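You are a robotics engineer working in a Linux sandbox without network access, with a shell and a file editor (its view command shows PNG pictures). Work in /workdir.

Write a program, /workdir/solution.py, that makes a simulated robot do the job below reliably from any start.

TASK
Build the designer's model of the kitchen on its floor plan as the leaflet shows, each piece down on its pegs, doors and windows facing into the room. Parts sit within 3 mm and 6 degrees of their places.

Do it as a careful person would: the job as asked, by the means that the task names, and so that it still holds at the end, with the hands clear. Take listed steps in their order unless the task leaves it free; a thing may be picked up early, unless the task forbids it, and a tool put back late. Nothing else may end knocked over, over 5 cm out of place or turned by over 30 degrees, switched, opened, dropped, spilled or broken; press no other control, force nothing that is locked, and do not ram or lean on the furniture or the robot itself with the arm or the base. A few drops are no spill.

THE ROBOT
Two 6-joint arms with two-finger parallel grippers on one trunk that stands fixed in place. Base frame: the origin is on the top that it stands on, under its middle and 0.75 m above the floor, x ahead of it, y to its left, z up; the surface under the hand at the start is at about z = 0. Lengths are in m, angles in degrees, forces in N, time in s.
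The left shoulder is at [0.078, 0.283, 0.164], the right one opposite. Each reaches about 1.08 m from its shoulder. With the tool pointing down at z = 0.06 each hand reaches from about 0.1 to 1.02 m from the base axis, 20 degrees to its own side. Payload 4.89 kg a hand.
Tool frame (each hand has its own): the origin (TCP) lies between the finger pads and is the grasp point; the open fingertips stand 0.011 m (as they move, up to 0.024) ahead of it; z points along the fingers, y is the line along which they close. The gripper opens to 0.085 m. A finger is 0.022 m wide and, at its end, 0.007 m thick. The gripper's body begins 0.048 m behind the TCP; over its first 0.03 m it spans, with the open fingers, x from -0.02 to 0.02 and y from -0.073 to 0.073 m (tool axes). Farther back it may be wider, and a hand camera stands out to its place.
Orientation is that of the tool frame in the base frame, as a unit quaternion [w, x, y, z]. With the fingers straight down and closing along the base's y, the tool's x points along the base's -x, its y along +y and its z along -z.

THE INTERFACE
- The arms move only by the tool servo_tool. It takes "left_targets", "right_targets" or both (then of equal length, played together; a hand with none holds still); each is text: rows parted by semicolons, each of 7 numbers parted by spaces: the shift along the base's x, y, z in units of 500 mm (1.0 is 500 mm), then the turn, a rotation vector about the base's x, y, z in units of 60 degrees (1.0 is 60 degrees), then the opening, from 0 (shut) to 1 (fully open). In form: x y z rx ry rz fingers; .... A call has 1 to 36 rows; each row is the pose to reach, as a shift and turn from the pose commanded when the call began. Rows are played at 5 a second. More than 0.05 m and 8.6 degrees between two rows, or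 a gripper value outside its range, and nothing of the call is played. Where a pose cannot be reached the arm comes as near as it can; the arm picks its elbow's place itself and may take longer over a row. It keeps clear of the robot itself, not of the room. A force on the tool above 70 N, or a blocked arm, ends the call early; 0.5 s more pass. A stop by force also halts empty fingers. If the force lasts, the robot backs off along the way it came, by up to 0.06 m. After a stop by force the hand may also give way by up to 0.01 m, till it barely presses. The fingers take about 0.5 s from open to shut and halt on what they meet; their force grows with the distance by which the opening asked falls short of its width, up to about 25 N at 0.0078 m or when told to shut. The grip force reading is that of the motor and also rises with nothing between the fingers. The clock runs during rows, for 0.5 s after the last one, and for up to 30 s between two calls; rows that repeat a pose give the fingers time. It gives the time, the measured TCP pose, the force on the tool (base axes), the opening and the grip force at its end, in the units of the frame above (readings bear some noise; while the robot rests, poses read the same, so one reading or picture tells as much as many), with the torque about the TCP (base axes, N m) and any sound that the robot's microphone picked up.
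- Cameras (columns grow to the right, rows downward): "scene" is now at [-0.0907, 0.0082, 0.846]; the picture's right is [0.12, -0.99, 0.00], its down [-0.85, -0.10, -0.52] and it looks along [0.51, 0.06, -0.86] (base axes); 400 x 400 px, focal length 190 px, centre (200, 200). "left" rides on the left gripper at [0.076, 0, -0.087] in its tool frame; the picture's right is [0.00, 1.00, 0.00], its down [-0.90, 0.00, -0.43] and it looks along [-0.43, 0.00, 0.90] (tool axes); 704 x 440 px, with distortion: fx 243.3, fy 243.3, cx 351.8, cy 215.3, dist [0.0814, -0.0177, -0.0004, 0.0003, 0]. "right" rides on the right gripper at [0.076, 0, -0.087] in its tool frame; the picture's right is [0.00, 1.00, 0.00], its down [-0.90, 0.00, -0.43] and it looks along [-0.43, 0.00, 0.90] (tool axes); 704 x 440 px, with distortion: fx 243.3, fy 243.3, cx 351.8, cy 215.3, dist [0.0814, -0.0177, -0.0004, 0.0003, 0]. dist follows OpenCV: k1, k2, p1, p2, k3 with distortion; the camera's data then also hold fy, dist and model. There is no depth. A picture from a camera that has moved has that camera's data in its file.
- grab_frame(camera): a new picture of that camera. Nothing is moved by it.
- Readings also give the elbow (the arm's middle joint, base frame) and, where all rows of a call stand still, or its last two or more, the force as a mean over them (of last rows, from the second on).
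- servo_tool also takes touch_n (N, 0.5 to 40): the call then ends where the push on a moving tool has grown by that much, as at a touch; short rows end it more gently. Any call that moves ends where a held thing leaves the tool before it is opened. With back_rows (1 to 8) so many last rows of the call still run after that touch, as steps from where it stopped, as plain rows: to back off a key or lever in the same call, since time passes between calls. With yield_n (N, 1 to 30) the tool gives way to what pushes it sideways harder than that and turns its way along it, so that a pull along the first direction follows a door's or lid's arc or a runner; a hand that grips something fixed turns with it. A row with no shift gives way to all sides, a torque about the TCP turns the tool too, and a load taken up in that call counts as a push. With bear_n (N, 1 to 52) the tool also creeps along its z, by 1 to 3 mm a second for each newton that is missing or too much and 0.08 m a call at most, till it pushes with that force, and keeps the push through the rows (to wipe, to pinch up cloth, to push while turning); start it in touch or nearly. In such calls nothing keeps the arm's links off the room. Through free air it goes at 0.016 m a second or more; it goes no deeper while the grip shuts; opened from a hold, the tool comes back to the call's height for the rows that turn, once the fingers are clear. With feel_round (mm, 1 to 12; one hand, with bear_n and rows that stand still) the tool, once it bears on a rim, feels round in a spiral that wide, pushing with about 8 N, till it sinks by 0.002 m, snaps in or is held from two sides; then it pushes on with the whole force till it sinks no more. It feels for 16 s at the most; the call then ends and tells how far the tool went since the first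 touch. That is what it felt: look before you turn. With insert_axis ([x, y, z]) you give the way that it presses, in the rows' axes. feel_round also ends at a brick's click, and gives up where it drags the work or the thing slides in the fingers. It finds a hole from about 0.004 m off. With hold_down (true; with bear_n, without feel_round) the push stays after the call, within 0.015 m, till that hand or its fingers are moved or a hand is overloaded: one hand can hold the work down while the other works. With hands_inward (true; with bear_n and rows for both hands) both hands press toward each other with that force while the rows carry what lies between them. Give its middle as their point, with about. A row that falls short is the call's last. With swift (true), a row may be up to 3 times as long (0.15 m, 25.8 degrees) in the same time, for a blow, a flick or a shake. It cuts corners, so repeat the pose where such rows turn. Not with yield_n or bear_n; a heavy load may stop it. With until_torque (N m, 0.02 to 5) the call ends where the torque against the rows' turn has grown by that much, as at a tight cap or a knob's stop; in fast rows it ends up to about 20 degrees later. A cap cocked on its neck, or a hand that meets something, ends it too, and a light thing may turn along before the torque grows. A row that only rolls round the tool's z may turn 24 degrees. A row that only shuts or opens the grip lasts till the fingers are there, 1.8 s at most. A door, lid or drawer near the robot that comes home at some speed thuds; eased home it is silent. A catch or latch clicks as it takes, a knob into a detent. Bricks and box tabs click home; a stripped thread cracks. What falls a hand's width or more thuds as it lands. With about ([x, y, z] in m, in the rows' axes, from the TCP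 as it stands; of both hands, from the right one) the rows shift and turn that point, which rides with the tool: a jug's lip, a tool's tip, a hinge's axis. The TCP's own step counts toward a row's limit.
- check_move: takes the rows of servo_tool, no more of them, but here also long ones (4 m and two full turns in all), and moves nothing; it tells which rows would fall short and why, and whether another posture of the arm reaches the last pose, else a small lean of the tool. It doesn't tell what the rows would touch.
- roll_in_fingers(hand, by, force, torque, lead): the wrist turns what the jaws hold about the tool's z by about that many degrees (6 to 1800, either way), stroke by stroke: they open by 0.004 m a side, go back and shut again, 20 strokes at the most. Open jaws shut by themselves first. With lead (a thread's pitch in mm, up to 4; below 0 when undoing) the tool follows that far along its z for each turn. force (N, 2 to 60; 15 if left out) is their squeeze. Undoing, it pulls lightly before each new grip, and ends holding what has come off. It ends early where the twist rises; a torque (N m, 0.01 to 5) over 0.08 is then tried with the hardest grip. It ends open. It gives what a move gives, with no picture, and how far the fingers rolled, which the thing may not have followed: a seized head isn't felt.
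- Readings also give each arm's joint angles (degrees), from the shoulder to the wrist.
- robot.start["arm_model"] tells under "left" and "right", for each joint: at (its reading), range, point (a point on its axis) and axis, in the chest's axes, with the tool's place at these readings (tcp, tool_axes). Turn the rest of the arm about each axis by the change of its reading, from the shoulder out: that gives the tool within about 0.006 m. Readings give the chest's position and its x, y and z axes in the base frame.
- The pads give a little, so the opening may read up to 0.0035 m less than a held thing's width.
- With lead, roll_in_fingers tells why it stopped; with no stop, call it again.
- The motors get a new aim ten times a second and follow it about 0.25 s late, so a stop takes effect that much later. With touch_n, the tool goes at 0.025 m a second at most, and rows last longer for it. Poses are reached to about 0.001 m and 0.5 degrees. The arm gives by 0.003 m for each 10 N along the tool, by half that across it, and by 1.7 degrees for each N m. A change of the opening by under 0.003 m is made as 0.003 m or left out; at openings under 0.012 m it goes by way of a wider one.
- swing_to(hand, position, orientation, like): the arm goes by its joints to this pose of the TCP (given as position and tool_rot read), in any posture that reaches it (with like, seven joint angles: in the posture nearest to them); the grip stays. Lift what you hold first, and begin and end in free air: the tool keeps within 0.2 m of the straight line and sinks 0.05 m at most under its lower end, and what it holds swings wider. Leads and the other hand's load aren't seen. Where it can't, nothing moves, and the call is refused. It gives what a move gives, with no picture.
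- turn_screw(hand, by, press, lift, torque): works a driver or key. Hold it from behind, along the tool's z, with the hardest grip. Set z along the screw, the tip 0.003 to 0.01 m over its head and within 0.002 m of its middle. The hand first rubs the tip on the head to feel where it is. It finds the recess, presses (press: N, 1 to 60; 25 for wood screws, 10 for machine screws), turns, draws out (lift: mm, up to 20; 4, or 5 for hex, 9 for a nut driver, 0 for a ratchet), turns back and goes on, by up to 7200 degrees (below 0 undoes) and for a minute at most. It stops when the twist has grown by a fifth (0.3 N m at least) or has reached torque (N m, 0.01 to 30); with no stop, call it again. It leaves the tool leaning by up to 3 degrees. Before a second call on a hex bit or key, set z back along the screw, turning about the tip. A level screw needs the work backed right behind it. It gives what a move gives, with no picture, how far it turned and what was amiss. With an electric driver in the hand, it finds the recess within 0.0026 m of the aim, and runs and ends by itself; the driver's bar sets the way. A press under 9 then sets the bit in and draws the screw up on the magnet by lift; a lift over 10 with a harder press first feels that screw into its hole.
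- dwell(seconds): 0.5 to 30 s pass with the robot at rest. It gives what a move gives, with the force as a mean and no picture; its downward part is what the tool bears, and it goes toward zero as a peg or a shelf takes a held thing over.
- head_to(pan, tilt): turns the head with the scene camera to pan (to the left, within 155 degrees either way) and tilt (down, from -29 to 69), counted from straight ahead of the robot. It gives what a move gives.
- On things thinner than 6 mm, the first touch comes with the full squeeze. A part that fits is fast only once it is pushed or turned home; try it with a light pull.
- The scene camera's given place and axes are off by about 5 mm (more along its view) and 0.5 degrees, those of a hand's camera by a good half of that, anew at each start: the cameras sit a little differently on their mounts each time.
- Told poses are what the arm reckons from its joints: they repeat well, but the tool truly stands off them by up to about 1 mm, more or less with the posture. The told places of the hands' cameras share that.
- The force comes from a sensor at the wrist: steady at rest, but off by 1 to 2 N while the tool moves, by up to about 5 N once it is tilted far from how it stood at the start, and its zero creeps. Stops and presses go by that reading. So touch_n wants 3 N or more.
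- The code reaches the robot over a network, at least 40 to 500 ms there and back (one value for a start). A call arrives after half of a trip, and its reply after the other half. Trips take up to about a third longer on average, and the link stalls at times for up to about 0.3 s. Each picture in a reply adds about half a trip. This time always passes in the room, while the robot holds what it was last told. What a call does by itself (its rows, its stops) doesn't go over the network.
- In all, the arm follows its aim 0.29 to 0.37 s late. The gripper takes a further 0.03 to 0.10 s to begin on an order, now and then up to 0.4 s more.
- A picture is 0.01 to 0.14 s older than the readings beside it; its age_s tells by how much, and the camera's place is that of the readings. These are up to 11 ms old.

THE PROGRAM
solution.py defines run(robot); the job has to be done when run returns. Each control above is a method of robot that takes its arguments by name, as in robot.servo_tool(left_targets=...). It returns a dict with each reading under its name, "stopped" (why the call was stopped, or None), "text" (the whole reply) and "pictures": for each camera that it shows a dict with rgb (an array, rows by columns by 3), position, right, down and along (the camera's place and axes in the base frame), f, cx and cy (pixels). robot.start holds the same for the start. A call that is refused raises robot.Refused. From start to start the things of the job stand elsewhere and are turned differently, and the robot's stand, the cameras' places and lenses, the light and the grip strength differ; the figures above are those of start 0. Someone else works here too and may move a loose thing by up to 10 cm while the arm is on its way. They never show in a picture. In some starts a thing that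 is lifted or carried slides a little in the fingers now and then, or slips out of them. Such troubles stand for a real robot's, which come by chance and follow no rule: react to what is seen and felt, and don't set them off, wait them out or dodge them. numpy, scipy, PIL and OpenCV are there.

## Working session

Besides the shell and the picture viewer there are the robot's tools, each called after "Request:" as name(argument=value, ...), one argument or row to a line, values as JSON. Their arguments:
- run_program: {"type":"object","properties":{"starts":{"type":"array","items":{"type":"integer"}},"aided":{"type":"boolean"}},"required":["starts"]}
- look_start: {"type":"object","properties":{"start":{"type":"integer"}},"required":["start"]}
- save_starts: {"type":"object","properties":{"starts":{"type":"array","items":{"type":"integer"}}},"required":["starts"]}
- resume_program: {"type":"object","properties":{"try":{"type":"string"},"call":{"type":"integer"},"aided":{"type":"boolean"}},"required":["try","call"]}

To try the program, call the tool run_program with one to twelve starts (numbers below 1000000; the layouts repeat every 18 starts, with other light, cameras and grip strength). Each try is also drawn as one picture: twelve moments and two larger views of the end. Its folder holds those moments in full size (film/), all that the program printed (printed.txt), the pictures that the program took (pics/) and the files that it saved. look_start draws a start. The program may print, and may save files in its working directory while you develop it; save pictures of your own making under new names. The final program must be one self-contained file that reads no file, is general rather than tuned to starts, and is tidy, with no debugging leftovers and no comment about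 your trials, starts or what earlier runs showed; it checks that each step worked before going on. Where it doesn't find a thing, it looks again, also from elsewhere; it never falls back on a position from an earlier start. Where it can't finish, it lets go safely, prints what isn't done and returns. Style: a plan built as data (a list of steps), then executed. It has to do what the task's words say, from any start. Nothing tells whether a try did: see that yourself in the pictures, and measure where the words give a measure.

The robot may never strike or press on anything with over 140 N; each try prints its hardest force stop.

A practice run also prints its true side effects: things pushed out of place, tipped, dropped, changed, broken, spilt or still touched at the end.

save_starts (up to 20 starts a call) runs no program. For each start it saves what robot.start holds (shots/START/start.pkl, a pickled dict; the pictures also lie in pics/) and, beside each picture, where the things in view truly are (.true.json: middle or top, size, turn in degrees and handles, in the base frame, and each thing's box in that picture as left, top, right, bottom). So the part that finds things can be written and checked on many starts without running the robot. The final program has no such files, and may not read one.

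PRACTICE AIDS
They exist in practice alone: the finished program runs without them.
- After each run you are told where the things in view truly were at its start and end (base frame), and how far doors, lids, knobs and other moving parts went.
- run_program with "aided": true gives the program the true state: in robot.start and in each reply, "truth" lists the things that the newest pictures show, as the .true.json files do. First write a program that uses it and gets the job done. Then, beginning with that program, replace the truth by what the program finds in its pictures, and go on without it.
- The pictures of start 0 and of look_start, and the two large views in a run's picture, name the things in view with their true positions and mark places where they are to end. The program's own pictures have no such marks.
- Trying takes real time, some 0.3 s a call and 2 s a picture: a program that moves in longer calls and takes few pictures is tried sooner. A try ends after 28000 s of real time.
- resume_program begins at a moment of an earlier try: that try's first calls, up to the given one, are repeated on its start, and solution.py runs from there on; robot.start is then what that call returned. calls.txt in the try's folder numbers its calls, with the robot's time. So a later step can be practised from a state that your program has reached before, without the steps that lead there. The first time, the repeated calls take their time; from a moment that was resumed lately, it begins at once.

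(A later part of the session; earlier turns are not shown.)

```bash
cd /workdir/dev; cat m_view.py m_detect.py
```

```text
# ----------------------------------------------------------------------------
# Pictures, and fitting the edges of a known shape to them
# ----------------------------------------------------------------------------

def nudged(frame, values):
    """A pose moved along and turned about its own axes: three shifts, three turns."""
    return frame @ pose(values[:3], turn(values[3:6]))


class View:
    """A picture with its camera's pose, and what of it the robot itself covers."""

    def __init__(self, picture, mount=np.zeros(6), covers=()):
        self.rgb = picture["rgb"].astype(np.float32)
        self.focal = np.array([picture["f"], picture.get("fy", picture["f"])])
        self.centre = np.array([picture["cx"], picture["cy"]])
        self.lens = np.asarray(picture.get("dist", np.zeros(5)), float)
        axes = np.column_stack([picture["right"], picture["down"], picture["along"]])
        self.told = pose(picture["position"], Rotation.from_matrix(axes).as_matrix())
        self.camera = nudged(self.told, mount)
        self.free = self.uncovered(covers)

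    @property
    def eye(self):
        return self.camera[:3, 3]

    def uncovered(self, covers, coarse=4):
        rows, columns = self.rgb.shape[:2]
        grid = np.mgrid[:rows:coarse, :columns:coarse][::-1].transpose(1, 2, 0) + (coarse - 1) / 2
        matrix = np.array([[self.focal[0], 0, self.centre[0]], [0, self.focal[1], self.centre[1]], Z])
        flat = cv2.undistortPoints(grid.reshape(-1, 1, 2), matrix, self.lens).reshape(-1, 2)
        far = apply(self.camera, unit(np.column_stack([flat, np.ones(len(flat))])))
        covered = np.zeros(len(far), bool)
        for solid in covers:
            covered |= solid.hide(self.eye, far)
        covered = ndimage.binary_dilation(covered.reshape(grid.shape[:2]))
        free = ~np.kron(covered, np.ones((coarse, coarse), bool))[:rows, :columns]
        free[:3] = free[-3:] = free[:, :3] = free[:, -3:] = False
        return free

    def pixels(self, points):
        """Where points of the camera's own frame show; off the picture if they don't."""
        depth = points[..., 2]
        x, y = (points[..., i] / np.maximum(depth, 1e-6) for i in (0, 1))
        square = x * x + y * y
        shown = (depth > 0.01) & (square < 3.0)
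        square = np.minimum(square, 3.0)
        k1, k2, p1, p2, k3 = self.lens
        bulge = 1 + square * (k1 + square * (k2 + square * k3))
        bent = np.stack([x * bulge + 2 * p1 * x * y + p2 * (square + 2 * x * x),
                         y * bulge + 2 * p2 * x * y + p1 * (square + 2 * y * y)], axis=-1)
        return np.where(shown[..., None], bent * self.focal + self.centre, -50.0)

    def project(self, points):
        return self.pixels(apply(inv(self.camera), points))

    def shows(self, pixels):
        rows, columns = self.free.shape
        return self.free[np.clip(pixels[..., 1] + 0.5, 0, rows - 1).astype(int),
                         np.clip(pixels[..., 0] + 0.5, 0, columns - 1).astype(int)]

    def colours(self, pixels, how=cv2.INTER_CUBIC):
        maps = pixels.reshape(-1, pixels.shape[-2], 2).astype(np.float32)
        found = cv2.remap(self.rgb, maps, None, how, borderMode=cv2.BORDER_REPLICATE)
        return found.reshape(*pixels.shape[:-1], 3)

    def find_edges(self, pixels, normals, radius, rising):
        """Along each normal: the offset of the best edge within the radius, its strength and its log contrast."""
        steps = np.arange(-radius - 3, radius + 3.01, 0.5)
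        lines = pixels[:, None] + steps[:, None] * normals[:, None]
        sideways = (normals[:, ::-1] * [1, -1])[:, None]
        profile = sum(self.colours(lines + shift * sideways) for shift in (-1, 0, 1)) / 3
        slope = 2 * ndimage.gaussian_filter1d(profile, 1.3, axis=1, order=1)
        strength = np.where(rising[:, None], np.maximum(slope @ [0.2, 0.3, 0.5], 0), np.sqrt((slope ** 2).mean(2)))
        before, here, after = strength[:, 5:-7], strength[:, 6:-6], strength[:, 7:-5]
        offsets = steps[6:-6]
        peak = (here >= before) & (here > after)
        merit = peak * np.sqrt(here) * np.exp(-(offsets / radius) ** 2)
        best = np.arange(len(pixels)), merit.argmax(1)
        bend = np.minimum(before[best] - 2 * here[best] + after[best], -1e-6)
        fine = 0.25 * (before[best] - after[best]) / bend
        level = np.log(np.maximum(profile.mean(2), 3))
        contrast = np.clip(level[best[0], best[1] + 11] - level[best[0], best[1] + 1], -1.3, 1.3)
        return offsets[best[1]] + np.clip(fine, -0.25, 0.25), here[best] * peak[best], contrast


# Sorts of edges: a body's; the rim of a bright, flat area; an inked line round such an area.  The last
# two run counter-clockwise.  In a blurred picture an inked line shows some pixels to its bright side,
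# and any other edge some to its dark side for each unit of log contrast.
BODY, RIM, INK = range(3)
FAINT_EDGE, BLUR_SHIFTS, BLUR_DOUBTS = 2.0, np.array([0.6, 0.3]), (0.3, 0.15)


@dataclass
class Outline:
    """Sample points on a shape's edges, with each edge's direction and sort, and the shape's solid."""
    points: np.ndarray
    ways: np.ndarray
    sorts: np.ndarray
    bulges: np.ndarray       # on a round side its normal, for it shows as an edge only to a grazing look
    solid: Boxes = field(default_factory=Boxes)

    @classmethod
    def of(cls, edges, step, sort):
        points, ways = [], []
        for start, end in np.asarray(edges, float):
            length = np.linalg.norm(end - start)
            inset = min(1.5 * MM, 0.3 * length) * unit(end - start)
            samples = spaced(start + inset, end - inset, min(step, max(length / 6, 2 * MM)))
            points += list(samples)
            ways += [unit(end - start)] * len(samples)
        return cls(np.reshape(points, (-1, 3)), np.reshape(ways, (-1, 3)), np.full(len(points), sort),
                   np.zeros((len(points), 3)))

    @classmethod
    def of_blocks(cls, blocks, solid):
        """The outer edges of blocks that may adjoin each other."""
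        edges = [(corners[i], corners[i | bit]) for corners in blocks.corners()
                 for bit in (4, 2, 1) for i in range(8) if not i & bit]
        whole = cls.of(edges, 3 * MM, BODY)
        first, second = np.roll(whole.ways, 1, axis=1), np.roll(whole.ways, 2, axis=1)
        filled = sum((solid.distances(whole.points + 0.6 * MM * (a * first + b * second)) == 0).any(0)
                     for a in (-1, 1) for b in (-1, 1))
        return cls(*(column[filled == 1] for column in whole.columns), solid)

    @classmethod
    def of_drum(cls, radius, height):
        """The two rims and the side of an upright cylinder."""
        spokes = np.array([turn(angle * Z) @ X for angle in range(0, 360, 12)])
        core = Boxes([height / 2 * Z] * 6, [turn(angle * Z) for angle in range(0, 90, 15)],
                     [(0.7 * radius, 0.7 * radius, height / 2)] * 6)
        rim = cls(radius * spokes, np.cross(Z, spokes), np.full(len(spokes), BODY), 0 * spokes)
        side = replace(rim, ways=0 * spokes + Z, bulges=spokes)
        return sum((side.at(pose(part * height * Z)) for part in np.linspace(0.1, 0.9, 7)),
                   replace(rim, solid=core) + rim.at(pose(height * Z)))

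    @property
    def columns(self):
        return self.points, self.ways, self.sorts, self.bulges

    def __add__(self, other):
        return Outline(*map(np.concatenate, zip(self.columns, other.columns)), self.solid + other.solid)

    def at(self, frame):
        axes = frame[:3, :3].T
        return Outline(apply(frame, self.points), self.ways @ axes, self.sorts, self.bulges @ axes, self.solid.at(frame))

    def seen(self, view, frame, others):
        """The samples that a view shows of the shape at a pose."""
        points = apply(frame, self.points)
        across = unit(np.cross(self.points - apply(inv(frame), view.eye), self.ways))
        grazed = np.linalg.norm(np.cross(across, self.bulges), axis=1) < np.sin(np.radians(6))
        index = np.flatnonzero(view.shows(view.project(points)) & grazed)
        blockers = self.solid.grown(-0.15 * MM).at(frame) + others
        return index[~blockers.hide(view.eye, points[index])]

    def crowded(self, view, frame, index):
        """Which of some samples lie on inner edges, too near the shape's border to show apart from it."""
        eye = apply(inv(frame), view.eye)
        rays = unit(self.points[index] - eye)
        pixel = unit(np.cross(rays, self.ways[index])) / view.focal[0]
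        near, far = (self.solid.hide(eye, eye + rays + count * pixel) & self.solid.hide(eye, eye + rays - count * pixel)
                     for count in (0.05, 3.5))
        return near & ~far


@dataclass
class Match:
    """What one view says about an outline: for each sample, where the edge was found."""
    view: View
    index: np.ndarray
    normals: np.ndarray
    found: np.ndarray
    strength: np.ndarray
    blur: np.ndarray         # how each of the two blur shifts bears on each sample
    misses: np.ndarray = None

    @property
    def hits(self):
        return (self.strength > FAINT_EDGE) & (np.abs(self.misses) < 1.0)


def match_edges(outline, view, frame, others, radius, shift):
    index = outline.seen(view, frame, others)
    points = apply(frame, outline.points[index])
    pixels = view.project(points)
    tangents = view.project(points + MM * outline.ways[index] @ frame[:3, :3].T) - pixels
    scale = MM * view.focal[0] / np.linalg.norm(points - view.eye, axis=1)
    keep = np.linalg.norm(tangents, axis=1) > 0.3 * scale
    if (outline.sorts == BODY).all():
        keep &= ~outline.crowded(view, frame, index)
    index, pixels, normals = index[keep], pixels[keep] + shift, unit(tangents[keep])[:, ::-1] * [1, -1]
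    if len(index) < 3:
        return None
    offsets, strength, contrast = view.find_edges(pixels, normals, radius, outline.sorts[index] != BODY)
    inked = outline.sorts[index] == INK
    return Match(view, index, normals, pixels + offsets[:, None] * normals, strength,
                 np.column_stack([inked, -contrast * ~inked]))


def fit_outline(outline, views, frame_for, doubts, radii, others=Boxes(), slack=1e-3):
    """Adjust values, which start at zero, till the outline lies on the pictures' edges.

    frame_for(values, view) is the shape's pose as that view sees it; doubts tell how far each value may
    well be off, and slack how many pixels each picture may be; radii are the search widths, in pixels,
    of the successive rounds.  Returns the values and the last round's matches.
    """
    count, steps = len(doubts), np.diag(doubts) * 1e-3
    doubts = np.r_[doubts, BLUR_DOUBTS, np.full(2 * len(views), slack)]
    values, matches = np.zeros(len(doubts)), []

    def misses_at(trial):
        return np.concatenate([((m.view.project(apply(frame_for(trial, m.view), outline.points[m.index])) - m.found)
                                * m.normals).sum(1) + m.blur @ BLUR_SHIFTS for m in matches])

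    for radius in radii:
        matches = [match_edges(outline, view, frame_for(values[:count], view), others, radius, shift)
                   for view, shift in zip(views, values[count + 2:].reshape(-1, 2))]
        matches = [m for m in matches if m]
        if not matches:
            break
        misses = misses_at(values[:count])
        plain = np.vstack([np.hstack([m.blur] + [m.normals * (view is m.view) for view in views]) for m in matches])
        slopes = np.column_stack([(misses_at(values[:count] + step) - misses) / step.sum() for step in steps] + [plain])
        misses += plain @ values[count:]
        trust = np.clip((np.concatenate([m.strength for m in matches]) - FAINT_EDGE) / 6, 0, 1)
        change = np.zeros(len(doubts))
        for softness in np.array([0.5, 0.3, 0.2, 0.15, 0.15]) * radius + 0.15:
            weights = trust / (1 + ((misses + slopes @ change) / softness) ** 2) ** 2
            stiffness = slopes.T @ (weights[:, None] * slopes) + np.diag(doubts ** -2)
            change = -np.linalg.solve(stiffness, slopes.T @ (weights * misses) + values / doubts ** 2)
        values = values + change
        ends = np.cumsum([len(m.index) for m in matches])[:-1]
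        for m, part in zip(matches, np.split(misses + slopes @ change, ends)):
            m.misses = part
    return values[:count], matches


def share_hit(matches):
    """The share of the expected edge points that were found in place."""
    return np.concatenate([m.hits for m in matches]).mean() if matches else 0.0


@dataclass
class Fit:
    """A fitted pose, and how the pictures bear it out."""
    pose: np.ndarray
    index: np.ndarray        # the outline's samples that should show,
    hits: np.ndarray         # whether each was found in place,
    axes: np.ndarray         # and along which of the shape's axes its edge runs

    @property
    def count(self):
        return len(self.hits)

    @property
    def share(self):
        return self.hits.sum() / max(self.count, 1)

    @property
    def even_share(self):
        """The share, with the short edges counting about as much as the long ones."""
        weights = 1 / (np.bincount(self.axes)[self.axes] + 10)
        return weights @ self.hits / max(weights.sum(), 1e-6)

    @property
    def merit(self):
        """The even share, taken with doubt where few points show."""
        return self.even_share * self.count / (self.count + 12)

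    @property
    def odds(self):
        """How much the points speak for this pose rather than for chance, as a logarithm."""
        return np.where(self.hits, 0.7, -1.7).sum()


def fit_pose(outline, views, guess, doubts, radii, others=Boxes(), about=(0, 0, 0), slack=1e-3):
    """Fit a shape's whole pose; the doubts are along and about its own axes, at a point of it."""
    def frame_for(values, _=None):
        return nudged(guess @ pose(about), values) @ pose(np.negative(about))

    values, matches = fit_outline(outline, views, frame_for, doubts, radii, others, slack)
    index = np.array([k for m in matches for k in m.index], int)
    return Fit(frame_for(values), index, np.array([hit for m in matches for hit in m.hits], bool),
               np.abs(outline.ways[index]).argmax(1))


def slid(frame, values):
    """A pose shifted on the table and turned about the vertical."""
    return pose(frame[:3, 3] + [values[0], values[1], 0], turn(values[2] * Z) @ frame[:3, :3])


CELL = 2 * MM


def grid_over(x0, x1, y0, y1):
    """Points of a level plane: x runs with the columns and y with the rows."""
    return np.dstack(np.meshgrid(np.arange(x0, x1, CELL), np.arange(y0, y1, CELL))).astype(np.float32)


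def edge_field(views, height, grid):
    """Edges at a height on which the views agree, as complex numbers at twice their normal's angle."""
    points = np.dstack([grid, np.full(grid.shape[:2], height, np.float32)])
    total, weight = np.zeros(grid.shape[:2], np.complex64), np.full(grid.shape[:2], 0.5, np.float32)
    for view in views:
        coarse = view.project(points[::4, ::4]).astype(np.float32)
        near = (np.linalg.norm(points[::4, ::4] - view.eye, axis=2) < 0.55) & view.shows(coarse)
        if not near.any():
            continue
        part = tuple(slice(4 * span.start, 4 * span.stop) for span in ndimage.find_objects(near.astype(int))[0])
        pixels = view.project(points[part])
        level = cv2.GaussianBlur(np.log(view.colours(pixels, cv2.INTER_LINEAR) + 12), (0, 0), 0.6)
        slope = cv2.Sobel(level, -1, 1, 0, scale=1 / 8) + 1j * cv2.Sobel(level, -1, 0, 1, scale=1 / 8)
        square = (slope ** 2).sum(2) / 3
        shown = cv2.erode(view.shows(pixels).astype(np.uint8), np.ones((5, 5)))
        total[part] += shown * square / (cv2.dilate(np.abs(square), np.ones((3, 3))) + 0.04 ** 2)
        weight[part] += shown
    return total / weight


class Turned:
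    """An edge field laid anew along a yaw, for scoring rectangles that are turned that way."""

    def __init__(self, edges, grid, yaw):
        rows, columns = edges.shape
        self.yaw, axes = yaw, turn(yaw * Z)[:2, :2]
        corners = np.array([(0, 0), (columns, 0), (0, rows), (columns, rows)]) @ axes
        first, size = corners.min(0), np.ptp(corners, axis=0).astype(int) + 1
        self.frame = flat_pose(*(grid[0, 0] + CELL * axes @ first), 0, yaw)
        across = (edges * np.exp(-2j * np.radians(yaw))).real.astype(np.float32)
        self.across = cv2.warpAffine(across, np.column_stack([axes, axes @ first]), tuple(size),
                                     flags=cv2.INTER_LINEAR | cv2.WARP_INVERSE_MAP)

    def sides(self, x0, x1, y0, y1):
        """For each cell as the origin: how well each side of a rectangle, in mm, lies on an edge."""
        x0, x1, y0, y1 = np.multiply((x0, x1, y0, y1), MM / CELL)
        along_y = cv2.blur(self.across, (1, int(y1 - y0 - 1) | 1))
        along_x = cv2.blur(-self.across, (int(x1 - x0 - 1) | 1, 1))
        x, y = (x0 + x1) / 2, (y0 + y1) / 2
        return [cv2.warpAffine(image, np.array([(1, 0, -dx), (0, 1, -dy)]), image.shape[::-1])
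                for image, dx, dy in ((along_y, x0, y), (along_y, x1, y), (along_x, x, y0), (along_x, x, y1))]

    def place(self, row, column):
        return self.frame @ pose((column * CELL, row * CELL, 0))


# ----------------------------------------------------------------------------
# Finding the pieces
# ----------------------------------------------------------------------------

SURE_SHARE, LEAST_SHARE, FAINT_SHARE = 0.78, 0.68, 0.55
RACK_TOP, SLACK = 8 * MM, 0.5


@dataclass(eq=False)
class Piece:
    kind: Kind
    pose: np.ndarray
    share: float = 0.0       # how much of its outline the pictures bore out
    sure: bool = False       # whether it is known to be there
    level: bool = True       # whether it rests flat on the table or on its strip
    tumbled: bool = False    # whether it may have any side up
    faced: bool = False      # whether its pose is known to be the right one of those that look alike

    @property
    def solid(self):
        return self.kind.solid.at(self.pose)

    @property
    def middle(self):
        return apply(self.pose, self.kind.middle)

    @property
    def up(self):
        """The axis of its own that points most nearly up."""
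        axis = np.abs(self.pose[2, :3]).argmax()
        return np.sign(self.pose[2, axis]) * np.eye(3)[axis]

    @property
    def attitude(self):
        """Its axes if it rested flat, with that side up."""
        return turn(180 * X if self.up[2] < 0 else 90 * np.cross(self.up, Z))

    @property
    def rack(self):
        """The peg strip that it stands on, if any."""
        if not self.kind.racked or self.tumbled or self.pose[2, 3] < RACK_TOP / 2:
            return Boxes()
        x, y = (127, 26) if self.kind.size[0] > self.kind.size[1] else (26, 127)
        return Boxes.spanning((-x, x, -y, y, -RACK_TOP / MM, PEG)).at(self.pose)

    def overlaps(self, solid):
        return self.kind.blocks.at(self.pose).gap(solid) < -2.5 * MM

    def fits_among(self, pieces):
        return not any(self.overlaps(other.solid) or self.overlaps(other.rack.widened(-8 * MM)) for other in pieces)


def solid_of(pieces):
    return sum((piece.solid for piece in pieces), Boxes())


def distinct(places, gap, count):
    """The first few of some poses that lie more than a gap apart."""
    kept = []
    for place in places:
        if len(kept) < count and all(np.linalg.norm(place[:3, 3] - other[:3, 3]) > gap for other in kept):
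            kept.append(place)
    return kept


def peaks(scores):
    """The cells that score better than all near them, the best first."""
    cells = zip(*np.nonzero((scores > 0.08) & (scores == cv2.dilate(scores, np.ones((5, 5))))))
    return sorted(cells, key=lambda cell: -scores[cell])


def spot_tops(views, grid, height, width, depth, count):
    """Likely poses of a level rectangle of a size in mm at a height."""
    edges, found = edge_field(views, height, grid), []
    for yaw in np.arange(0, 180, 2 if max(width, depth) > 100 else 4):
        laid = Turned(edges, grid, yaw)
        sides = laid.sides(-width / 2, width / 2, -depth / 2, depth / 2)
        scores = sum(sides) / 8 + functools.reduce(np.minimum, sides) / 2
        found += [(scores[cell], laid.place(*cell)) for cell in peaks(scores)[:count]]
    return distinct((place for _, place in sorted(found, key=lambda item: -item[0])), 8 * MM, count)


def spot_discs(views, grid, height, radius, count):
    """Likely poses of a level disc at a height."""
    edges = edge_field(views, height, grid)
    scores = np.mean([ndimage.shift((edges / spoke ** 2).real, np.multiply((spoke.imag, spoke.real), radius / CELL), order=1)
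                      for spoke in np.exp(1j * np.radians(range(0, 360, 20)))], axis=0)
    return [pose((*grid[cell], 0)) for cell in peaks(scores)[:count]]


def guesses(kind, views, grid, level, attitude=np.eye(3), count=30):
    """Where a piece of a kind may be, resting in an attitude on a level."""
    width, depth, height = np.abs(attitude @ kind.size)
    resting = pose((level + height * MM / 2) * Z, attitude) @ pose(-kind.middle)
    if kind.round and abs(attitude[2, 2]) > 0.5:
        return [place @ resting for place in spot_discs(views, grid, level + height * MM, kind.half[0], count)]
    return [place @ resting for place in spot_tops(views, grid, level + height * MM, width, depth, count)]


def with_variants(pieces):
    """The pieces and, of those that aren't plain blocks, the lookalikes."""
    return [replace(piece, pose=frame) for piece in pieces
            for frame in (lookalikes(piece) if piece.kind.parts else [piece.pose])]


def span_round(point, reach):
    return np.repeat(point[:2], 2) + [-reach, reach, -reach, reach]


def nearest_views(views, point, count):
    showing = [view for view in views if view.shows(view.project(point[None]))[0]]
    return sorted(showing, key=lambda view: np.linalg.norm(view.eye - point))[:count]


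def is_speckled(piece, views, others):
    face, spreads = Face(piece.kind, Z * np.sign(piece.pose[2, 2] + 0.5)), []
    for view in nearest_views(views, piece.middle, 3):
        colours, shown, _ = face.picture(piece.pose, view, others)
        if shown.mean() > 0.3:
            spreads.append(np.median(np.abs(band_passed(colours.mean(2), shown))[shown]))
    return bool(spreads) and np.median(spreads) > 0.018


def settle(piece):
    """Lay a piece flat on the table if it seems to be very nearly so; a round one that lies has its x axis up."""
    if piece.kind.round and not piece.up[2]:
        piece.pose = piece.pose @ flat_pose(0, 0, 0, np.degrees(np.arctan2(piece.pose[2, 1], piece.pose[2, 0])))
    up, height = piece.pose[:3, :3] @ piece.up, abs(piece.up @ piece.kind.half)
    if up[2] > np.cos(np.radians(3)) and abs(piece.middle[2] - height) < 2.5 * MM:
        axes = turn(np.degrees(np.cross(up, Z))) @ piece.pose[:3, :3]
        piece.pose, piece.level = pose((*piece.middle[:2], height), axes) @ pose(-piece.kind.middle), True


def fit_loose(piece, views, others):
    """Move a piece to where the views show it, and rate the fit."""
    kind, upright = piece.kind, np.abs(piece.up)
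    free = np.r_[1 - upright, upright] + 1e-3 if piece.level else 1
    fit = fit_pose(kind.outline, nearest_views(views, piece.middle, 7), piece.pose,
                   np.repeat([3 * MM, 4], 3) * free, (5, 3, 2, 1.5)[piece.level:], others, kind.middle, SLACK)
    piece.pose, piece.share = fit.pose, fit.merit
    if kind.speckled is not None and not piece.sure and is_speckled(piece, views, others) != kind.speckled:
        piece.share /= 2
    if not piece.level:
        settle(piece)


def choose_pieces(candidates, wanted, views, known, may_be):
    """The candidates that fit best and don't overlap, one for each wanted kind; and the rest, the best first."""
    chosen = []
    for _ in range(3):
        for piece in candidates:
            fit_loose(piece, views, known + solid_of(other for other in chosen if not piece.overlaps(other.solid)))
        candidates = [piece for piece in candidates if piece.share > 0.4 and may_be(piece)]
        candidates.sort(key=lambda piece: -piece.share)
        chosen, open_kinds = [], list(wanted)
        for piece in candidates:
            if piece.share > LEAST_SHARE and piece.kind in open_kinds and piece.fits_among(chosen):
                chosen.append(piece)
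                open_kinds.remove(piece.kind)
    return chosen, [piece for piece in candidates if piece not in chosen]


def has_moved(piece, view, others):
    """Whether a view shows that a piece isn't in its place, or shows it clearly better somewhere near."""
    def glance(frame, radii):
        return fit_pose(piece.kind.outline, [view], frame, (2 * MM, 2 * MM, MM, 0.2, 0.2, 2), radii, others,
                        piece.kind.middle)

    here = glance(piece.pose, (3, 2, 1.5))
    if here.count < 20 or here.even_share > SURE_SHARE:
        return False
    places = guesses(piece.kind, [view], grid_over(*span_round(piece.middle, 0.18)), piece.pose[2, 3], count=12)
    places = [place for place in places if piece.up[2] > 0 and not Piece(piece.kind, place).overlaps(others)]
    rivals = [glance(place, (4, 2.5, 1.5)) for place in places[:6]]
    return here.even_share < 0.4 or any(rival.merit > here.even_share + 0.1 for rival in rivals
                                        if np.linalg.norm(rival.pose[:2, 3] - here.pose[:2, 3]) > 4 * MM)
```

```bash
cd /workdir/dev; cat m_plan.py m_grip.py; cat y10.py rp.py
```

```text
# ----------------------------------------------------------------------------
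# Room to move in: clear poses, ways and places to look from
# ----------------------------------------------------------------------------

# The table, and the walls and chairs round it.
BOUNDS = Boxes.spanning((-1000, 1500, -1000, 1000, -100, 0), (-1000, 1500, -1000, -750, 0, 1500),
                        (-1000, 1500, 750, 1000, 0, 1500), (1000, 1500, -1000, 1000, 0, 1500),
                        (-1000, -160, -210, 360, 0, 210))
TRAVEL_GAP, TIGHT_GAP, LINK_GAP, HAND_GAP, SELF_GAP, SPARE_GAP = np.array([14, 1, 4, 5, 3, 10]) * MM
SAFE_HEIGHT, HIGHEST, MOST_TIP = 0.21, 0.46, 13
FINGER_SWEEP = Boxes.spanning((-11, 11, -25, 25, -30, 25), (-11, 11, -42, 42, -30, 20))
SIGHTS = unit(np.array([(-0.33, 0, 1), (-0.12, 0.55, 1), (-0.12, -0.55, 1), (0.05, 0, 1)]))


class Room:
    """What one arm has to keep clear of, with a load (in the tool's frame) and its fingers at a width.

    An empty hand keeps so far from things that its fingers may open and shut.
    """

    def __init__(self, arm, things, other_tool, load, width, self_gap=SELF_GAP):
        self.arm, self.things, self.load = arm, things + BOUNDS, load
        self.swaying = load.at(pose(axes=turn(MOST_TIP * Y))) + load.at(pose(axes=turn(-MOST_TIP * Y)))
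        self.own_hand = hand_at(pose(), width)
        self.hand = self.own_hand if load else FINGER_SWEEP + hand_at(pose(), FULL_OPENING)
        self.other_hand, self.other_links = arm.other.body(other_tool)
        self.self_gap, self.slack = self_gap, 0.01

    def own_gaps(self, tool, posture):
        """The gaps between the robot's own parts."""
        moving, inner, hand = posture.moving, posture.foot + posture.upper, self.own_hand.at(tool)
        for first, second in ((inner, posture.outer), (posture.foot, posture.fore), (inner, hand), (moving, self.other_links),
                              (self.other_links, hand.grown(HAND_GAP)), (moving, self.other_hand.grown(HAND_GAP)),
                              (hand + self.load.at(tool), self.other_hand.grown(TRAVEL_GAP))):
            yield first.gap(second)

    def allow(self, tool, own):
        """Let the arm stay as stretched and as near to things as it is at a pose; with own, also to the robot itself."""
        posture = self.arm.posture(tool)
        self.slack = min(self.slack, posture.slack - MM)
        gaps = (self.things.distances(posture.moving.middles) - posture.moving.radii).min(1, keepdims=True)
        self.things = self.things.grown(np.minimum(gaps - LINK_GAP - 0.5 * MM, 0))
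        if own:
            self.self_gap = min(self.self_gap, min(self.own_gaps(tool, posture)) - MM)

    def reaches(self, tool, spare=0.0):
        """Whether the arm reaches a pose without its links coming near anything, itself included."""
        posture = self.arm.posture(tool)
        if posture.slack <= self.slack or abs(posture.twist) >= 170:
            return False
        links = posture.foot + posture.upper + self.other_links
        links.radii = np.minimum(links.radii, BASE_RADIUS)
        return (posture.moving.gap(self.things) > LINK_GAP + spare
                and all(gap > self.self_gap + spare for gap in self.own_gaps(tool, posture))
                and links.gap(self.load.at(tool)) > TIGHT_GAP)

    def clear(self, tool, gap=TRAVEL_GAP, load_gap=None):
        """Whether the arm reaches a pose and its hand and load leave a gap to everything there.

        Without a gap of its own, the load keeps that of the hand even if it tips in the fingers.
        """
        load, load_gap = (self.swaying, gap) if load_gap is None else (self.load, load_gap)
        return (self.hand.at(tool).gap(self.things, gap) >= gap
                and load.at(tool).gap(self.things, abs(load_gap)) >= load_gap and self.reaches(tool))

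    def passable(self, start, end, gap=TRAVEL_GAP, load_gap=None):
        poses = self.arm.between(start, end, 12 * MM, 5)
        if not all(self.clear(poses[k], gap, load_gap) for k in np.argsort(np.arange(len(poses)) % 5, kind="stable")):
            return False
        twists = [self.arm.posture(tool).twist for tool in [start] + poses]
        return np.abs(np.diff(twists)).max() < 30

    def above(self, tool):
        """The first pose straight above a pose at which the hand and its load are well clear of all things."""
        while tool[2, 3] < HIGHEST and (self.hand + self.swaying).at(tool).gap(self.things, TRAVEL_GAP) < TRAVEL_GAP:
            tool = shifted(tool, 4 * MM * Z)
        return next(filter(self.reaches, (shifted(tool, rise * Z) for rise in np.arange(0, 0.07, 0.01))), tool)

    def plain_way(self, start, goal, lowest):
        """Straight to a goal, or up, across as low as is clear, and down; or None."""
        if min(start[2, 3], goal[2, 3]) >= lowest - MM and self.clear(start) and self.passable(start, goal):
            return [goal]
        for height in np.arange(max(start[2, 3], goal[2, 3], lowest), HIGHEST, 15 * MM):
            first, last = (shifted(end, (height - end[2, 3]) * Z) for end in (start, goal))
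            if self.clear(first) and self.clear(last) and self.passable(first, last):
                upright = all(self.passable(*leg, TIGHT_GAP, -TIGHT_GAP) for leg in ((start, first), (goal, last)))
                return [first, last, goal] if upright else None
        return None

    def escape(self, start):
        """Small steps from a tight corner till the hand gets straight to the open space before the arm; or None."""
        start = self.above(start)
        if not self.reaches(start):
            return None
        yaw, lean = self.arm.yaw_and_lean(start)
        first, steps = np.r_[start[:3, 3], yaw, lean[:2]], np.array([0.025, 0.025, 0.025, 15, 10, 10])
        hub = np.array([0.36, -0.27 * self.arm.inward, 0.33, np.clip(self.arm.posture(start).twist, -150, 150), 0, 0])
        queue, ways = [(0, (0,) * 6, ())], {(): [start]}
        for _ in range(1200):
            _, node, parent = heapq.heappop(queue)
            at = first + steps * node
            tool = tool_pose(at[:3], at[3], (*at[4:], 0))
            if node not in ways and self.passable(ways[parent][-1], tool):
                ways[node] = ways[parent] + [tool]
                if self.passable(tool, tool_pose(hub[:3], hub[3])):
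                    return ways[node] + [tool_pose(hub[:3], hub[3])]
                for move in (*np.eye(6, dtype=int), *-np.eye(6, dtype=int)):
                    left = np.linalg.norm(((at - hub) / steps + move) * [1, 1, 1, 0.4, 0.4, 0.4])
                    heapq.heappush(queue, (left, tuple(node + move), node))
            if not queue:
                break
        return None

    def way(self, start, goal, lowest=0.0):
        """The corners of a clear way to a goal, or None."""
        if not self.reaches(goal) or any(np.allclose(goal, barred, atol=0.02) for barred in self.arm.barred):
            return None
        corners = self.plain_way(start, goal, lowest)
        if corners is None:
            out, back = self.escape(start), self.escape(goal)
            if not (out and back and self.passable(out[-1], back[-1])):
                return None
            rest, corners = out[1:] + back[::-1], out[:1]
            while rest:
                skip = next((k for k in range(len(rest) - 1, 0, -1) if self.passable(corners[-1], rest[k])), 0)
                corners, rest = corners + [rest[skip]], rest[skip + 1:]
            corners.append(goal)
        return [corner for corner, before in zip(corners, [start] + corners) if not np.allclose(corner, before, atol=0.2 * MM)]

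    def vantages(self, points, normals, blockers, distances, earlier, headroom=0.0, squareness=1):
        """Clear tool poses, with the hand above a height, for a picture of points that face along normals.

        The best comes first; slanting looks, the more so with squareness, and places near the eyes of
        earlier pictures count for less.
        """
        target, start, options = points.mean(0), self.arm.aim, []
        start_yaw, _ = self.arm.yaw_and_lean(start)
        for distance, height, bearing in itertools.product(distances, (35, 48, 62, 78), range(0, 360, 20)):
            eye = target + distance * turn(bearing * Z) @ turn(-height * Y) @ X
            rays = points - eye
            facing = np.maximum(-(unit(rays) * normals).sum(1), 0)
            worth = facing ** squareness / (rays ** 2).sum(1) * ~blockers.hide(eye, points)
            for former in earlier:
                worth *= np.clip(np.linalg.norm(unit(eye - target) - unit(former - target)), 0.05, 1)
            for sight in SIGHTS if worth.any() else ():
                tool = tool_seeing(eye, target, sight)
                if self.arm.posture(tool).slack > self.slack:
                    x, y, z = (rays @ tool[:3, :3]).T
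                    framed = (np.abs(y) < 1.2 * z) & (-0.75 * z < x) & (x < 0.27 * z)
                    yaw, lean = self.arm.yaw_and_lean(tool)
                    effort = abs(yaw - start_yaw) / 900 + np.linalg.norm(lean) / 200 + np.linalg.norm(tool[:3, 3] - start[:3, 3]) / 2
                    options.append((worth @ framed / (1 + effort), tool))
        return (tool for merit, tool in sorted(options, key=lambda option: -option[0])
                if merit > 0 and self.hand.at(tool).corners()[..., 2].min() > headroom
                and self.clear(tool, 20 * MM) and self.reaches(tool, SPARE_GAP))


def tool_seeing(eye, target, sight):
    """The least leaning tool pose whose camera, at the eye, has the target along a line of the tool's frame."""
    wanted, level = unit(target - eye), DOWN @ sight
    yaw = np.degrees(np.arctan2(wanted[1], wanted[0]) - np.arctan2(level[1], level[0]))
    level = turn(yaw * Z) @ level
    tool = tool_pose((0, 0, 0), yaw, unit(np.cross(level, wanted)) * np.degrees(np.arccos(min(1, level @ wanted))))
    return shifted(tool, eye - tool[:3, :3] @ CAMERA_AT)


# ----------------------------------------------------------------------------
# Grips
# ----------------------------------------------------------------------------

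WIDEST_GRIP = 0.0795
DEPTHS = np.array([0.5, 1.7, 2.8, 4, 5.4, 6.5, 8.3, 10, 12.5, 15, 18, 21, 25, 30]) * MM
LEANS = (0, 12, -12, 22, -22, 33, -33, 45, -45, 57, -57)
PAD = np.array([(x, 0, -back) for x in range(-10, 11, 2) for back in range(1, 37, 2)]) * MM
# How far the open pads stand off the piece, how far the fingers keep from other things, and the cost of that.
SPACINGS = ((8 * MM, 6 * MM, 0.0), (5 * MM, 4 * MM, 0.15), (3 * MM, 2.5 * MM, 0.4))
# How far the hand keeps from the robot itself, which may refuse the smaller gaps, and the cost of that.
SELF_GAPS = ((9 * MM, 0.0), (SELF_GAP, 0.3), (0.0, 1.0), (-3 * MM, 1.5))
LEAST_GAP, USUAL_SLIDE, MOST_LEAN = 1.5 * MM, 7 * MM, 61


@dataclass(eq=False)
class Grip:
    """A way to hold a piece, in the piece's frame."""
    tool: np.ndarray
    width: float
    contact: np.ndarray      # the middle of the area that the pads touch
    spread: float            # that area's mean radius
    shallow: float           # how much less of a slide it would stand than the deepest grip

    def merit(self, kind, frames):
        """How good the grip is for a piece that is taken and put down in these poses."""
        leans = np.degrees(np.arccos(np.clip([-frame[2, :3] @ self.tool[:3, 2] for frame in frames], -1, 1)))
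        lever = max(np.linalg.norm(frame[:2, :3] @ (self.contact - kind.middle)) for frame in frames)
        strain = 8 * kind.half.prod() * lever / self.spread / 0.003
        merit = 1 - self.shallow - strain - min(lever, 0.03) / 0.04 - ((leans / 30) ** 2).sum() / 8
        return merit if leans.max() < MOST_LEAN else -np.inf


@functools.lru_cache(maxsize=None)
def grips_for(kind, up):
    """The grips across a piece that rests with this axis of its own pointing up."""
    up, grips = np.array(up, float), []
    lows, highs = kind.blocks.middles - kind.blocks.halves, kind.blocks.middles + kind.blocks.halves
    for closing in (*np.eye(3), *-np.eye(3)):
        if closing @ up or 2 * abs(closing @ kind.half) > WIDEST_GRIP:
            continue
        side, axis = np.cross(closing, up), np.abs(closing).argmax()
        reach, height = abs(side @ kind.half), 2 * abs(up @ kind.half)
        offsets = [0] if kind.round and up[2] else np.arange(-(reach // 0.005), reach // 0.005 + 1) * 0.005
        for lean, offset, depth in itertools.product(LEANS, offsets, DEPTHS):
            if depth + 11 * MM * abs(np.sin(np.radians(lean))) > height - LEAST_GAP:
                continue
            along = turn(lean * closing) @ -up
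            tips = pose(kind.middle + (height / 2 - depth) * up + offset * side,
                        np.column_stack([np.cross(closing, along), closing, along]))
            points = apply(tips, PAD)
            over = np.delete((points[:, None] > lows) & (points[:, None] < highs), axis, axis=2).all(2)
            if not over.any():
                continue
            low, high = lows[over.any(0), axis].min(), highs[over.any(0), axis].max()
            touched = points[(over & (lows[:, axis] < low + MM)).any(1) & (over & (highs[:, axis] > high - MM)).any(1)]
            if len(touched) >= 15:
                tips[axis, 3] = (low + high) / 2
                shallow = 2 * (np.exp(-depth / USUAL_SLIDE) - np.exp((LEAST_GAP - height) / USUAL_SLIDE))
                grips.append(Grip(tips @ pose(-fingertip_reach(high - low) * Z), high - low, touched.mean(0),
                                  np.sqrt(touched.var(0).sum()), shallow))
    return grips


def corner_grips(kind):
    """Grips on two opposite edges of a small piece that stands: just good enough to move it to a better place."""
    width, depth, height = kind.size
    blade = Kind(kind.name, (np.hypot(width, depth), 10, height), ())
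    diagonals = [flat_pose(0, 0, 0, np.degrees(np.arctan2(side * depth, width))) for side in (1, -1)]
    return [replace(grip, tool=diagonal @ grip.tool, contact=apply(diagonal, grip.contact))
            for diagonal in diagonals for grip in grips_for(blade, tuple(Z)) if grip.width > 11 * MM]


@dataclass(eq=False)
class Transfer:
    """How a piece gets to a goal: the arm, its grip and openings, and where the other arm waits."""
    arm: Arm
    grip: Grip
    turn: np.ndarray         # which of the piece's equal poses the grip counts from
    goal: np.ndarray
    opening: float
    release: float
    park: np.ndarray

    def tool_at(self, piece):
        return piece.pose @ self.turn @ self.grip.tool


def hand_fits(tool, widths, things):
    """Whether the hand has room at a pose with its fingers at these widths, and on the way straight up."""
    return (all(hand_at(tool, width).gap(things, LEAST_GAP) >= LEAST_GAP for width in widths)
            and all(hand_at(shifted(tool, rise * Z), max(widths)).gap(things, LEAST_GAP) >= LEAST_GAP
                    for rise in np.arange(0.015, 0.15, 0.015)))


def transfers(piece, grips, goals, arms, may_park, things, focus, shunned):
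    """The ways to move a piece to one of the goals, which differ only in place and yaw; the best first.

    Of equal ways, that one comes first which ends with the hand's camera nearest to the focus.
    """
    kind, goals, options = piece.kind, np.array(goals), []
    turns = [flat_pose(0, 0, 0, yaw) for yaw in (range(0, 180, 30) if kind.round and piece.up[2] else (0,))]
    frames = [*piece.pose @ turns, *goals]
    around = {margin: things.widened(margin - LEAST_GAP) + BOUNDS for _, margin, _ in SPACINGS}
    for grip in grips:
        offsets = np.linalg.norm((goals @ grip.tool @ np.r_[CAMERA_AT, 1])[:, :2] - focus[:2], axis=1)
        merit = grip.merit(kind, (piece.pose, goals[0])) - 0.1 * offsets.min()
        choices = tuple(np.argsort(offsets)[:24])
        for index, arm, (standoff, margin, cost), (self_gap, risk) in itertools.product(range(len(turns)), arms, SPACINGS, SELF_GAPS):
            if merit > -2.5 and grip.width + 2 * standoff <= FULL_OPENING + MM:
                options.append((merit - cost - risk - 0.3 * (arm.shoulder[1] * piece.middle[1] < 0), grip, index, arm,
                                min(grip.width + 2 * standoff, FULL_OPENING), margin, self_gap, choices))

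    @functools.lru_cache(maxsize=None)
    def roomy_goals(grip, release, choices):
        if hand_at(grip.tool, grip.width)[2:].gap(kind.solid, 2 * MM) < 2 * MM:
            return []
        return [k for k in choices if hand_fits(goals[k] @ grip.tool, (grip.width, release), around[SPACINGS[-1][1]])]

    @functools.lru_cache(maxsize=None)
    def own_gap(arm, grip, index, opening, number):
        """The robot's least gap to itself where it grips the piece at one of the frames, if it gets there."""
        park, tool = arm.other.parks[number], frames[index] @ grip.tool
        laden = Room(arm, things, park, kind.solid.at(inv(grip.tool)), opening, SELF_GAPS[-1][0])
        rising = [shifted(tool, rise * Z) for rise in (0, 0.035, 0.07)]
        if all(map(laden.reaches, rising)):
            return min(gap for at in rising for gap in laden.own_gaps(at, arm.posture(at)))
        return -np.inf

    @functools.lru_cache(maxsize=None)
    def roomy_start(grip, index, opening, margin):
        tool, blocks = frames[index] @ grip.tool, kind.blocks.at(frames[index])
        return (hand_fits(tool, (grip.width, opening), around[margin])
                and all(hand_at(shifted(tool, rise * Z), opening).gap(blocks) > MM for rise in np.arange(0.005, 0.04, 0.005)))

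    for _, grip, index, arm, opening, margin, self_gap, choices in sorted(options, key=lambda option: -option[0]):
        tool, release = frames[index] @ grip.tool, min(opening, grip.width + 8 * MM)
        if (not (roomy_start(grip, index, opening, margin) and roomy_goals(grip, release, choices))
                or arm.posture(tool).slack < 0
                or any(arm is former and np.allclose(tool, spoilt, atol=reach) for former, spoilt, reach in shunned)):
            continue
        for k, number in itertools.product(roomy_goals(grip, release, choices), range(len(PARKS))):
            if (own_gap(arm, grip, index, opening, number) > self_gap
                    and own_gap(arm, grip, len(turns) + k, release, number) > max(self_gap, SELF_GAP) and may_park(arm, number)):
                yield Transfer(arm, grip, turns[index], goals[k], opening, release, arm.other.parks[number])
                break


def tips_toward_upright(piece):
    """The attitudes that one tip of the hand can give a lying piece, those nearest to upright first."""
    def tippable(up, new_up):
        return not up @ new_up and 2 * abs(np.cross(up, new_up) @ piece.kind.half) <= WIDEST_GRIP

    ups = [up for up in (Z, X, -X, Y, -Y) if tippable(piece.up, up) and (up[2] or piece.up[2] or not piece.kind.round)]
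    ups.sort(key=lambda up: (not up[2], not tippable(up, Z), abs(up @ piece.kind.half)))
    return [turn(90 * np.cross(up, Z)) for up in ups]
from rp import *
for name,lab in (('038_start200',180),('038_start202',180),('038_start204',180),('039_start205',180),('039_start208',180),('039_start211',180),('038_start203',0),('039_start212',0)):
    R=Run(name); E=[e for e in R.events('sight_load') if e[1]['arms'][e[2][0]]['load']['name']=='crown molding']
    for e in E[:1]+E[-1:]:
        b=R.restore(e,False); a=b.by[e[2][0]]; P=a.tool@inv(a.load.transfer.grip.tool)
        if P[:3,0]@b.site.floor[:3,0]<0: P=P@flat_pose(0,0,0,180)
        v=R.view(e[1]['pic']); sx=np.sign(apply(inv(P),v.eye)[0]); out=[]
        for side in -1,1:
            ys=np.arange(13,21,0.1); pts=np.array([[(sx*x,side*y,12) for y in ys] for x in range(30,64,2)])*MM
            prof=v.colours(v.project(apply(P,pts))).mean(0); g=np.linalg.norm(np.gradient(ndimage.gaussian_filter1d(prof,2,axis=0),axis=0),axis=1); out.append(ys[g.argmax()])
        print(name,lab,'front %.1f back %.1f'%tuple(out))
from dv import *
import util
KD={st.kind.name:st.kind for st in PLAN}
def r1(v,k=1): return np.round(np.asarray(v,float),k).tolist()
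FIXED=pickle.load(open('/workdir/dev/mounts.pkl','rb'))
class Run:
    def __init__(s,name):
        s.dir=glob.glob(f'/workdir/runs/{name}')[0]; s.log=pickle.load(open(s.dir+'/log.pkl','rb'))
        s.files=sorted([f for f in glob.glob(s.dir+'/pics/*.png') if not os.path.basename(f).startswith('000')],key=lambda f:int(os.path.basename(f).split('_')[0]))
        s.pics=[e for e in s.log if e[0]=='pic']; s.start=pickle.load(open('/workdir/shots/0/start.pkl','rb')); s.next=0
    class Refused(Exception): pass
    def grab_frame(s,camera):
        f=s.files[s.next]; assert camera in f,(f,camera); s.next+=1; return dict(pictures={camera:util.load(f)})
    def events(s,*names): return [e for e in s.log if e[0] in names]
    def view(s,i,mounts=None):
        _,cam,truth,arms=s.pics[i]; b=Builder(s); keep=s.next; s.next=i
        for a in b.arms: a.reading,a.mount=arms[a.side]; a.mount=s.mounts()[a.side] if mounts is None else mounts[a.side]
        v=[a for a in b.arms if a.side==cam][0].look(); v.number=i; v.side=cam; v.tool=tool_of(arms[cam][0],cam); s.next=keep
        return v
    def mounts(s): return FIXED.get(os.path.basename(s.dir)) or {k:v[1] for k,v in s.pics[-1][3].items()}
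    def truth(s,i): return s.pics[i][2]
    def at(s,t,*names): return min(s.events(*names),key=lambda e:abs(e[1]['t']-t))
    def restore(s,e,views=True):
        d=e[1]; b=Builder(s); s.next=d['pic']; site=b.site=Site(d['floor'],np.eye(4),[s.view(i) for i in d['views']] if views else [])
        site.leaflet=Boxes(**d['leaflet']); site.bare_racks=Boxes(**d['racks']); site.built=tuple(PLAN[i] for i in d['built'])
        def mk(p): return Piece(**{k:(KD[v] if k=='kind' else v) for k,v in p.items() if k in Piece.__dataclass_fields__})
        site.loose=[mk(p) for p in d['loose']]; site.lost=[mk(p) for p in d['lost']]
        for a in b.arms:
            x=d['arms'][a.side]; a.reading,a.aim,a.mount,a.opening=x['reading'],x['aim'],x['mount'],x['opening']
            if x['load']:
                l=x['load']; a.load=Load(Piece(KD[l['name']],np.eye(4)),Transfer(a,Grip(**{'shallow':0,**l['grip']}),np.eye(4),l['goal'],0,l['release'],None),l['hold'])
        b.by={a.side:a for a in b.arms}; b.step=d['step'] is not None and PLAN[d['step']]
        return b
def overlay(v,items,centre,half=90,sc=4,g=1.0):
    c=np.clip(v.project(centre[None])[0].astype(int),half,np.array(v.rgb.shape[1::-1])-half); x0,y0=c-half
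    im=cv2.resize(gam(v.rgb[y0:y0+2*half,x0:x0+2*half].clip(0,255),g),None,fx=sc,fy=sc,interpolation=cv2.INTER_CUBIC)
    for pts,col in items:
        for p in v.project(pts):
            q=np.round((p-[x0,y0]+0.5)*sc-0.5).astype(int)
            if 0<=q[0]<im.shape[1] and 0<=q[1]<im.shape[0]: im[q[1]:q[1]+2,q[0]:q[0]+2]=col
    return im
def seen_pts(outline,v,frame,others): return apply(frame,outline.points[outline.seen(v,frame,others)])
```

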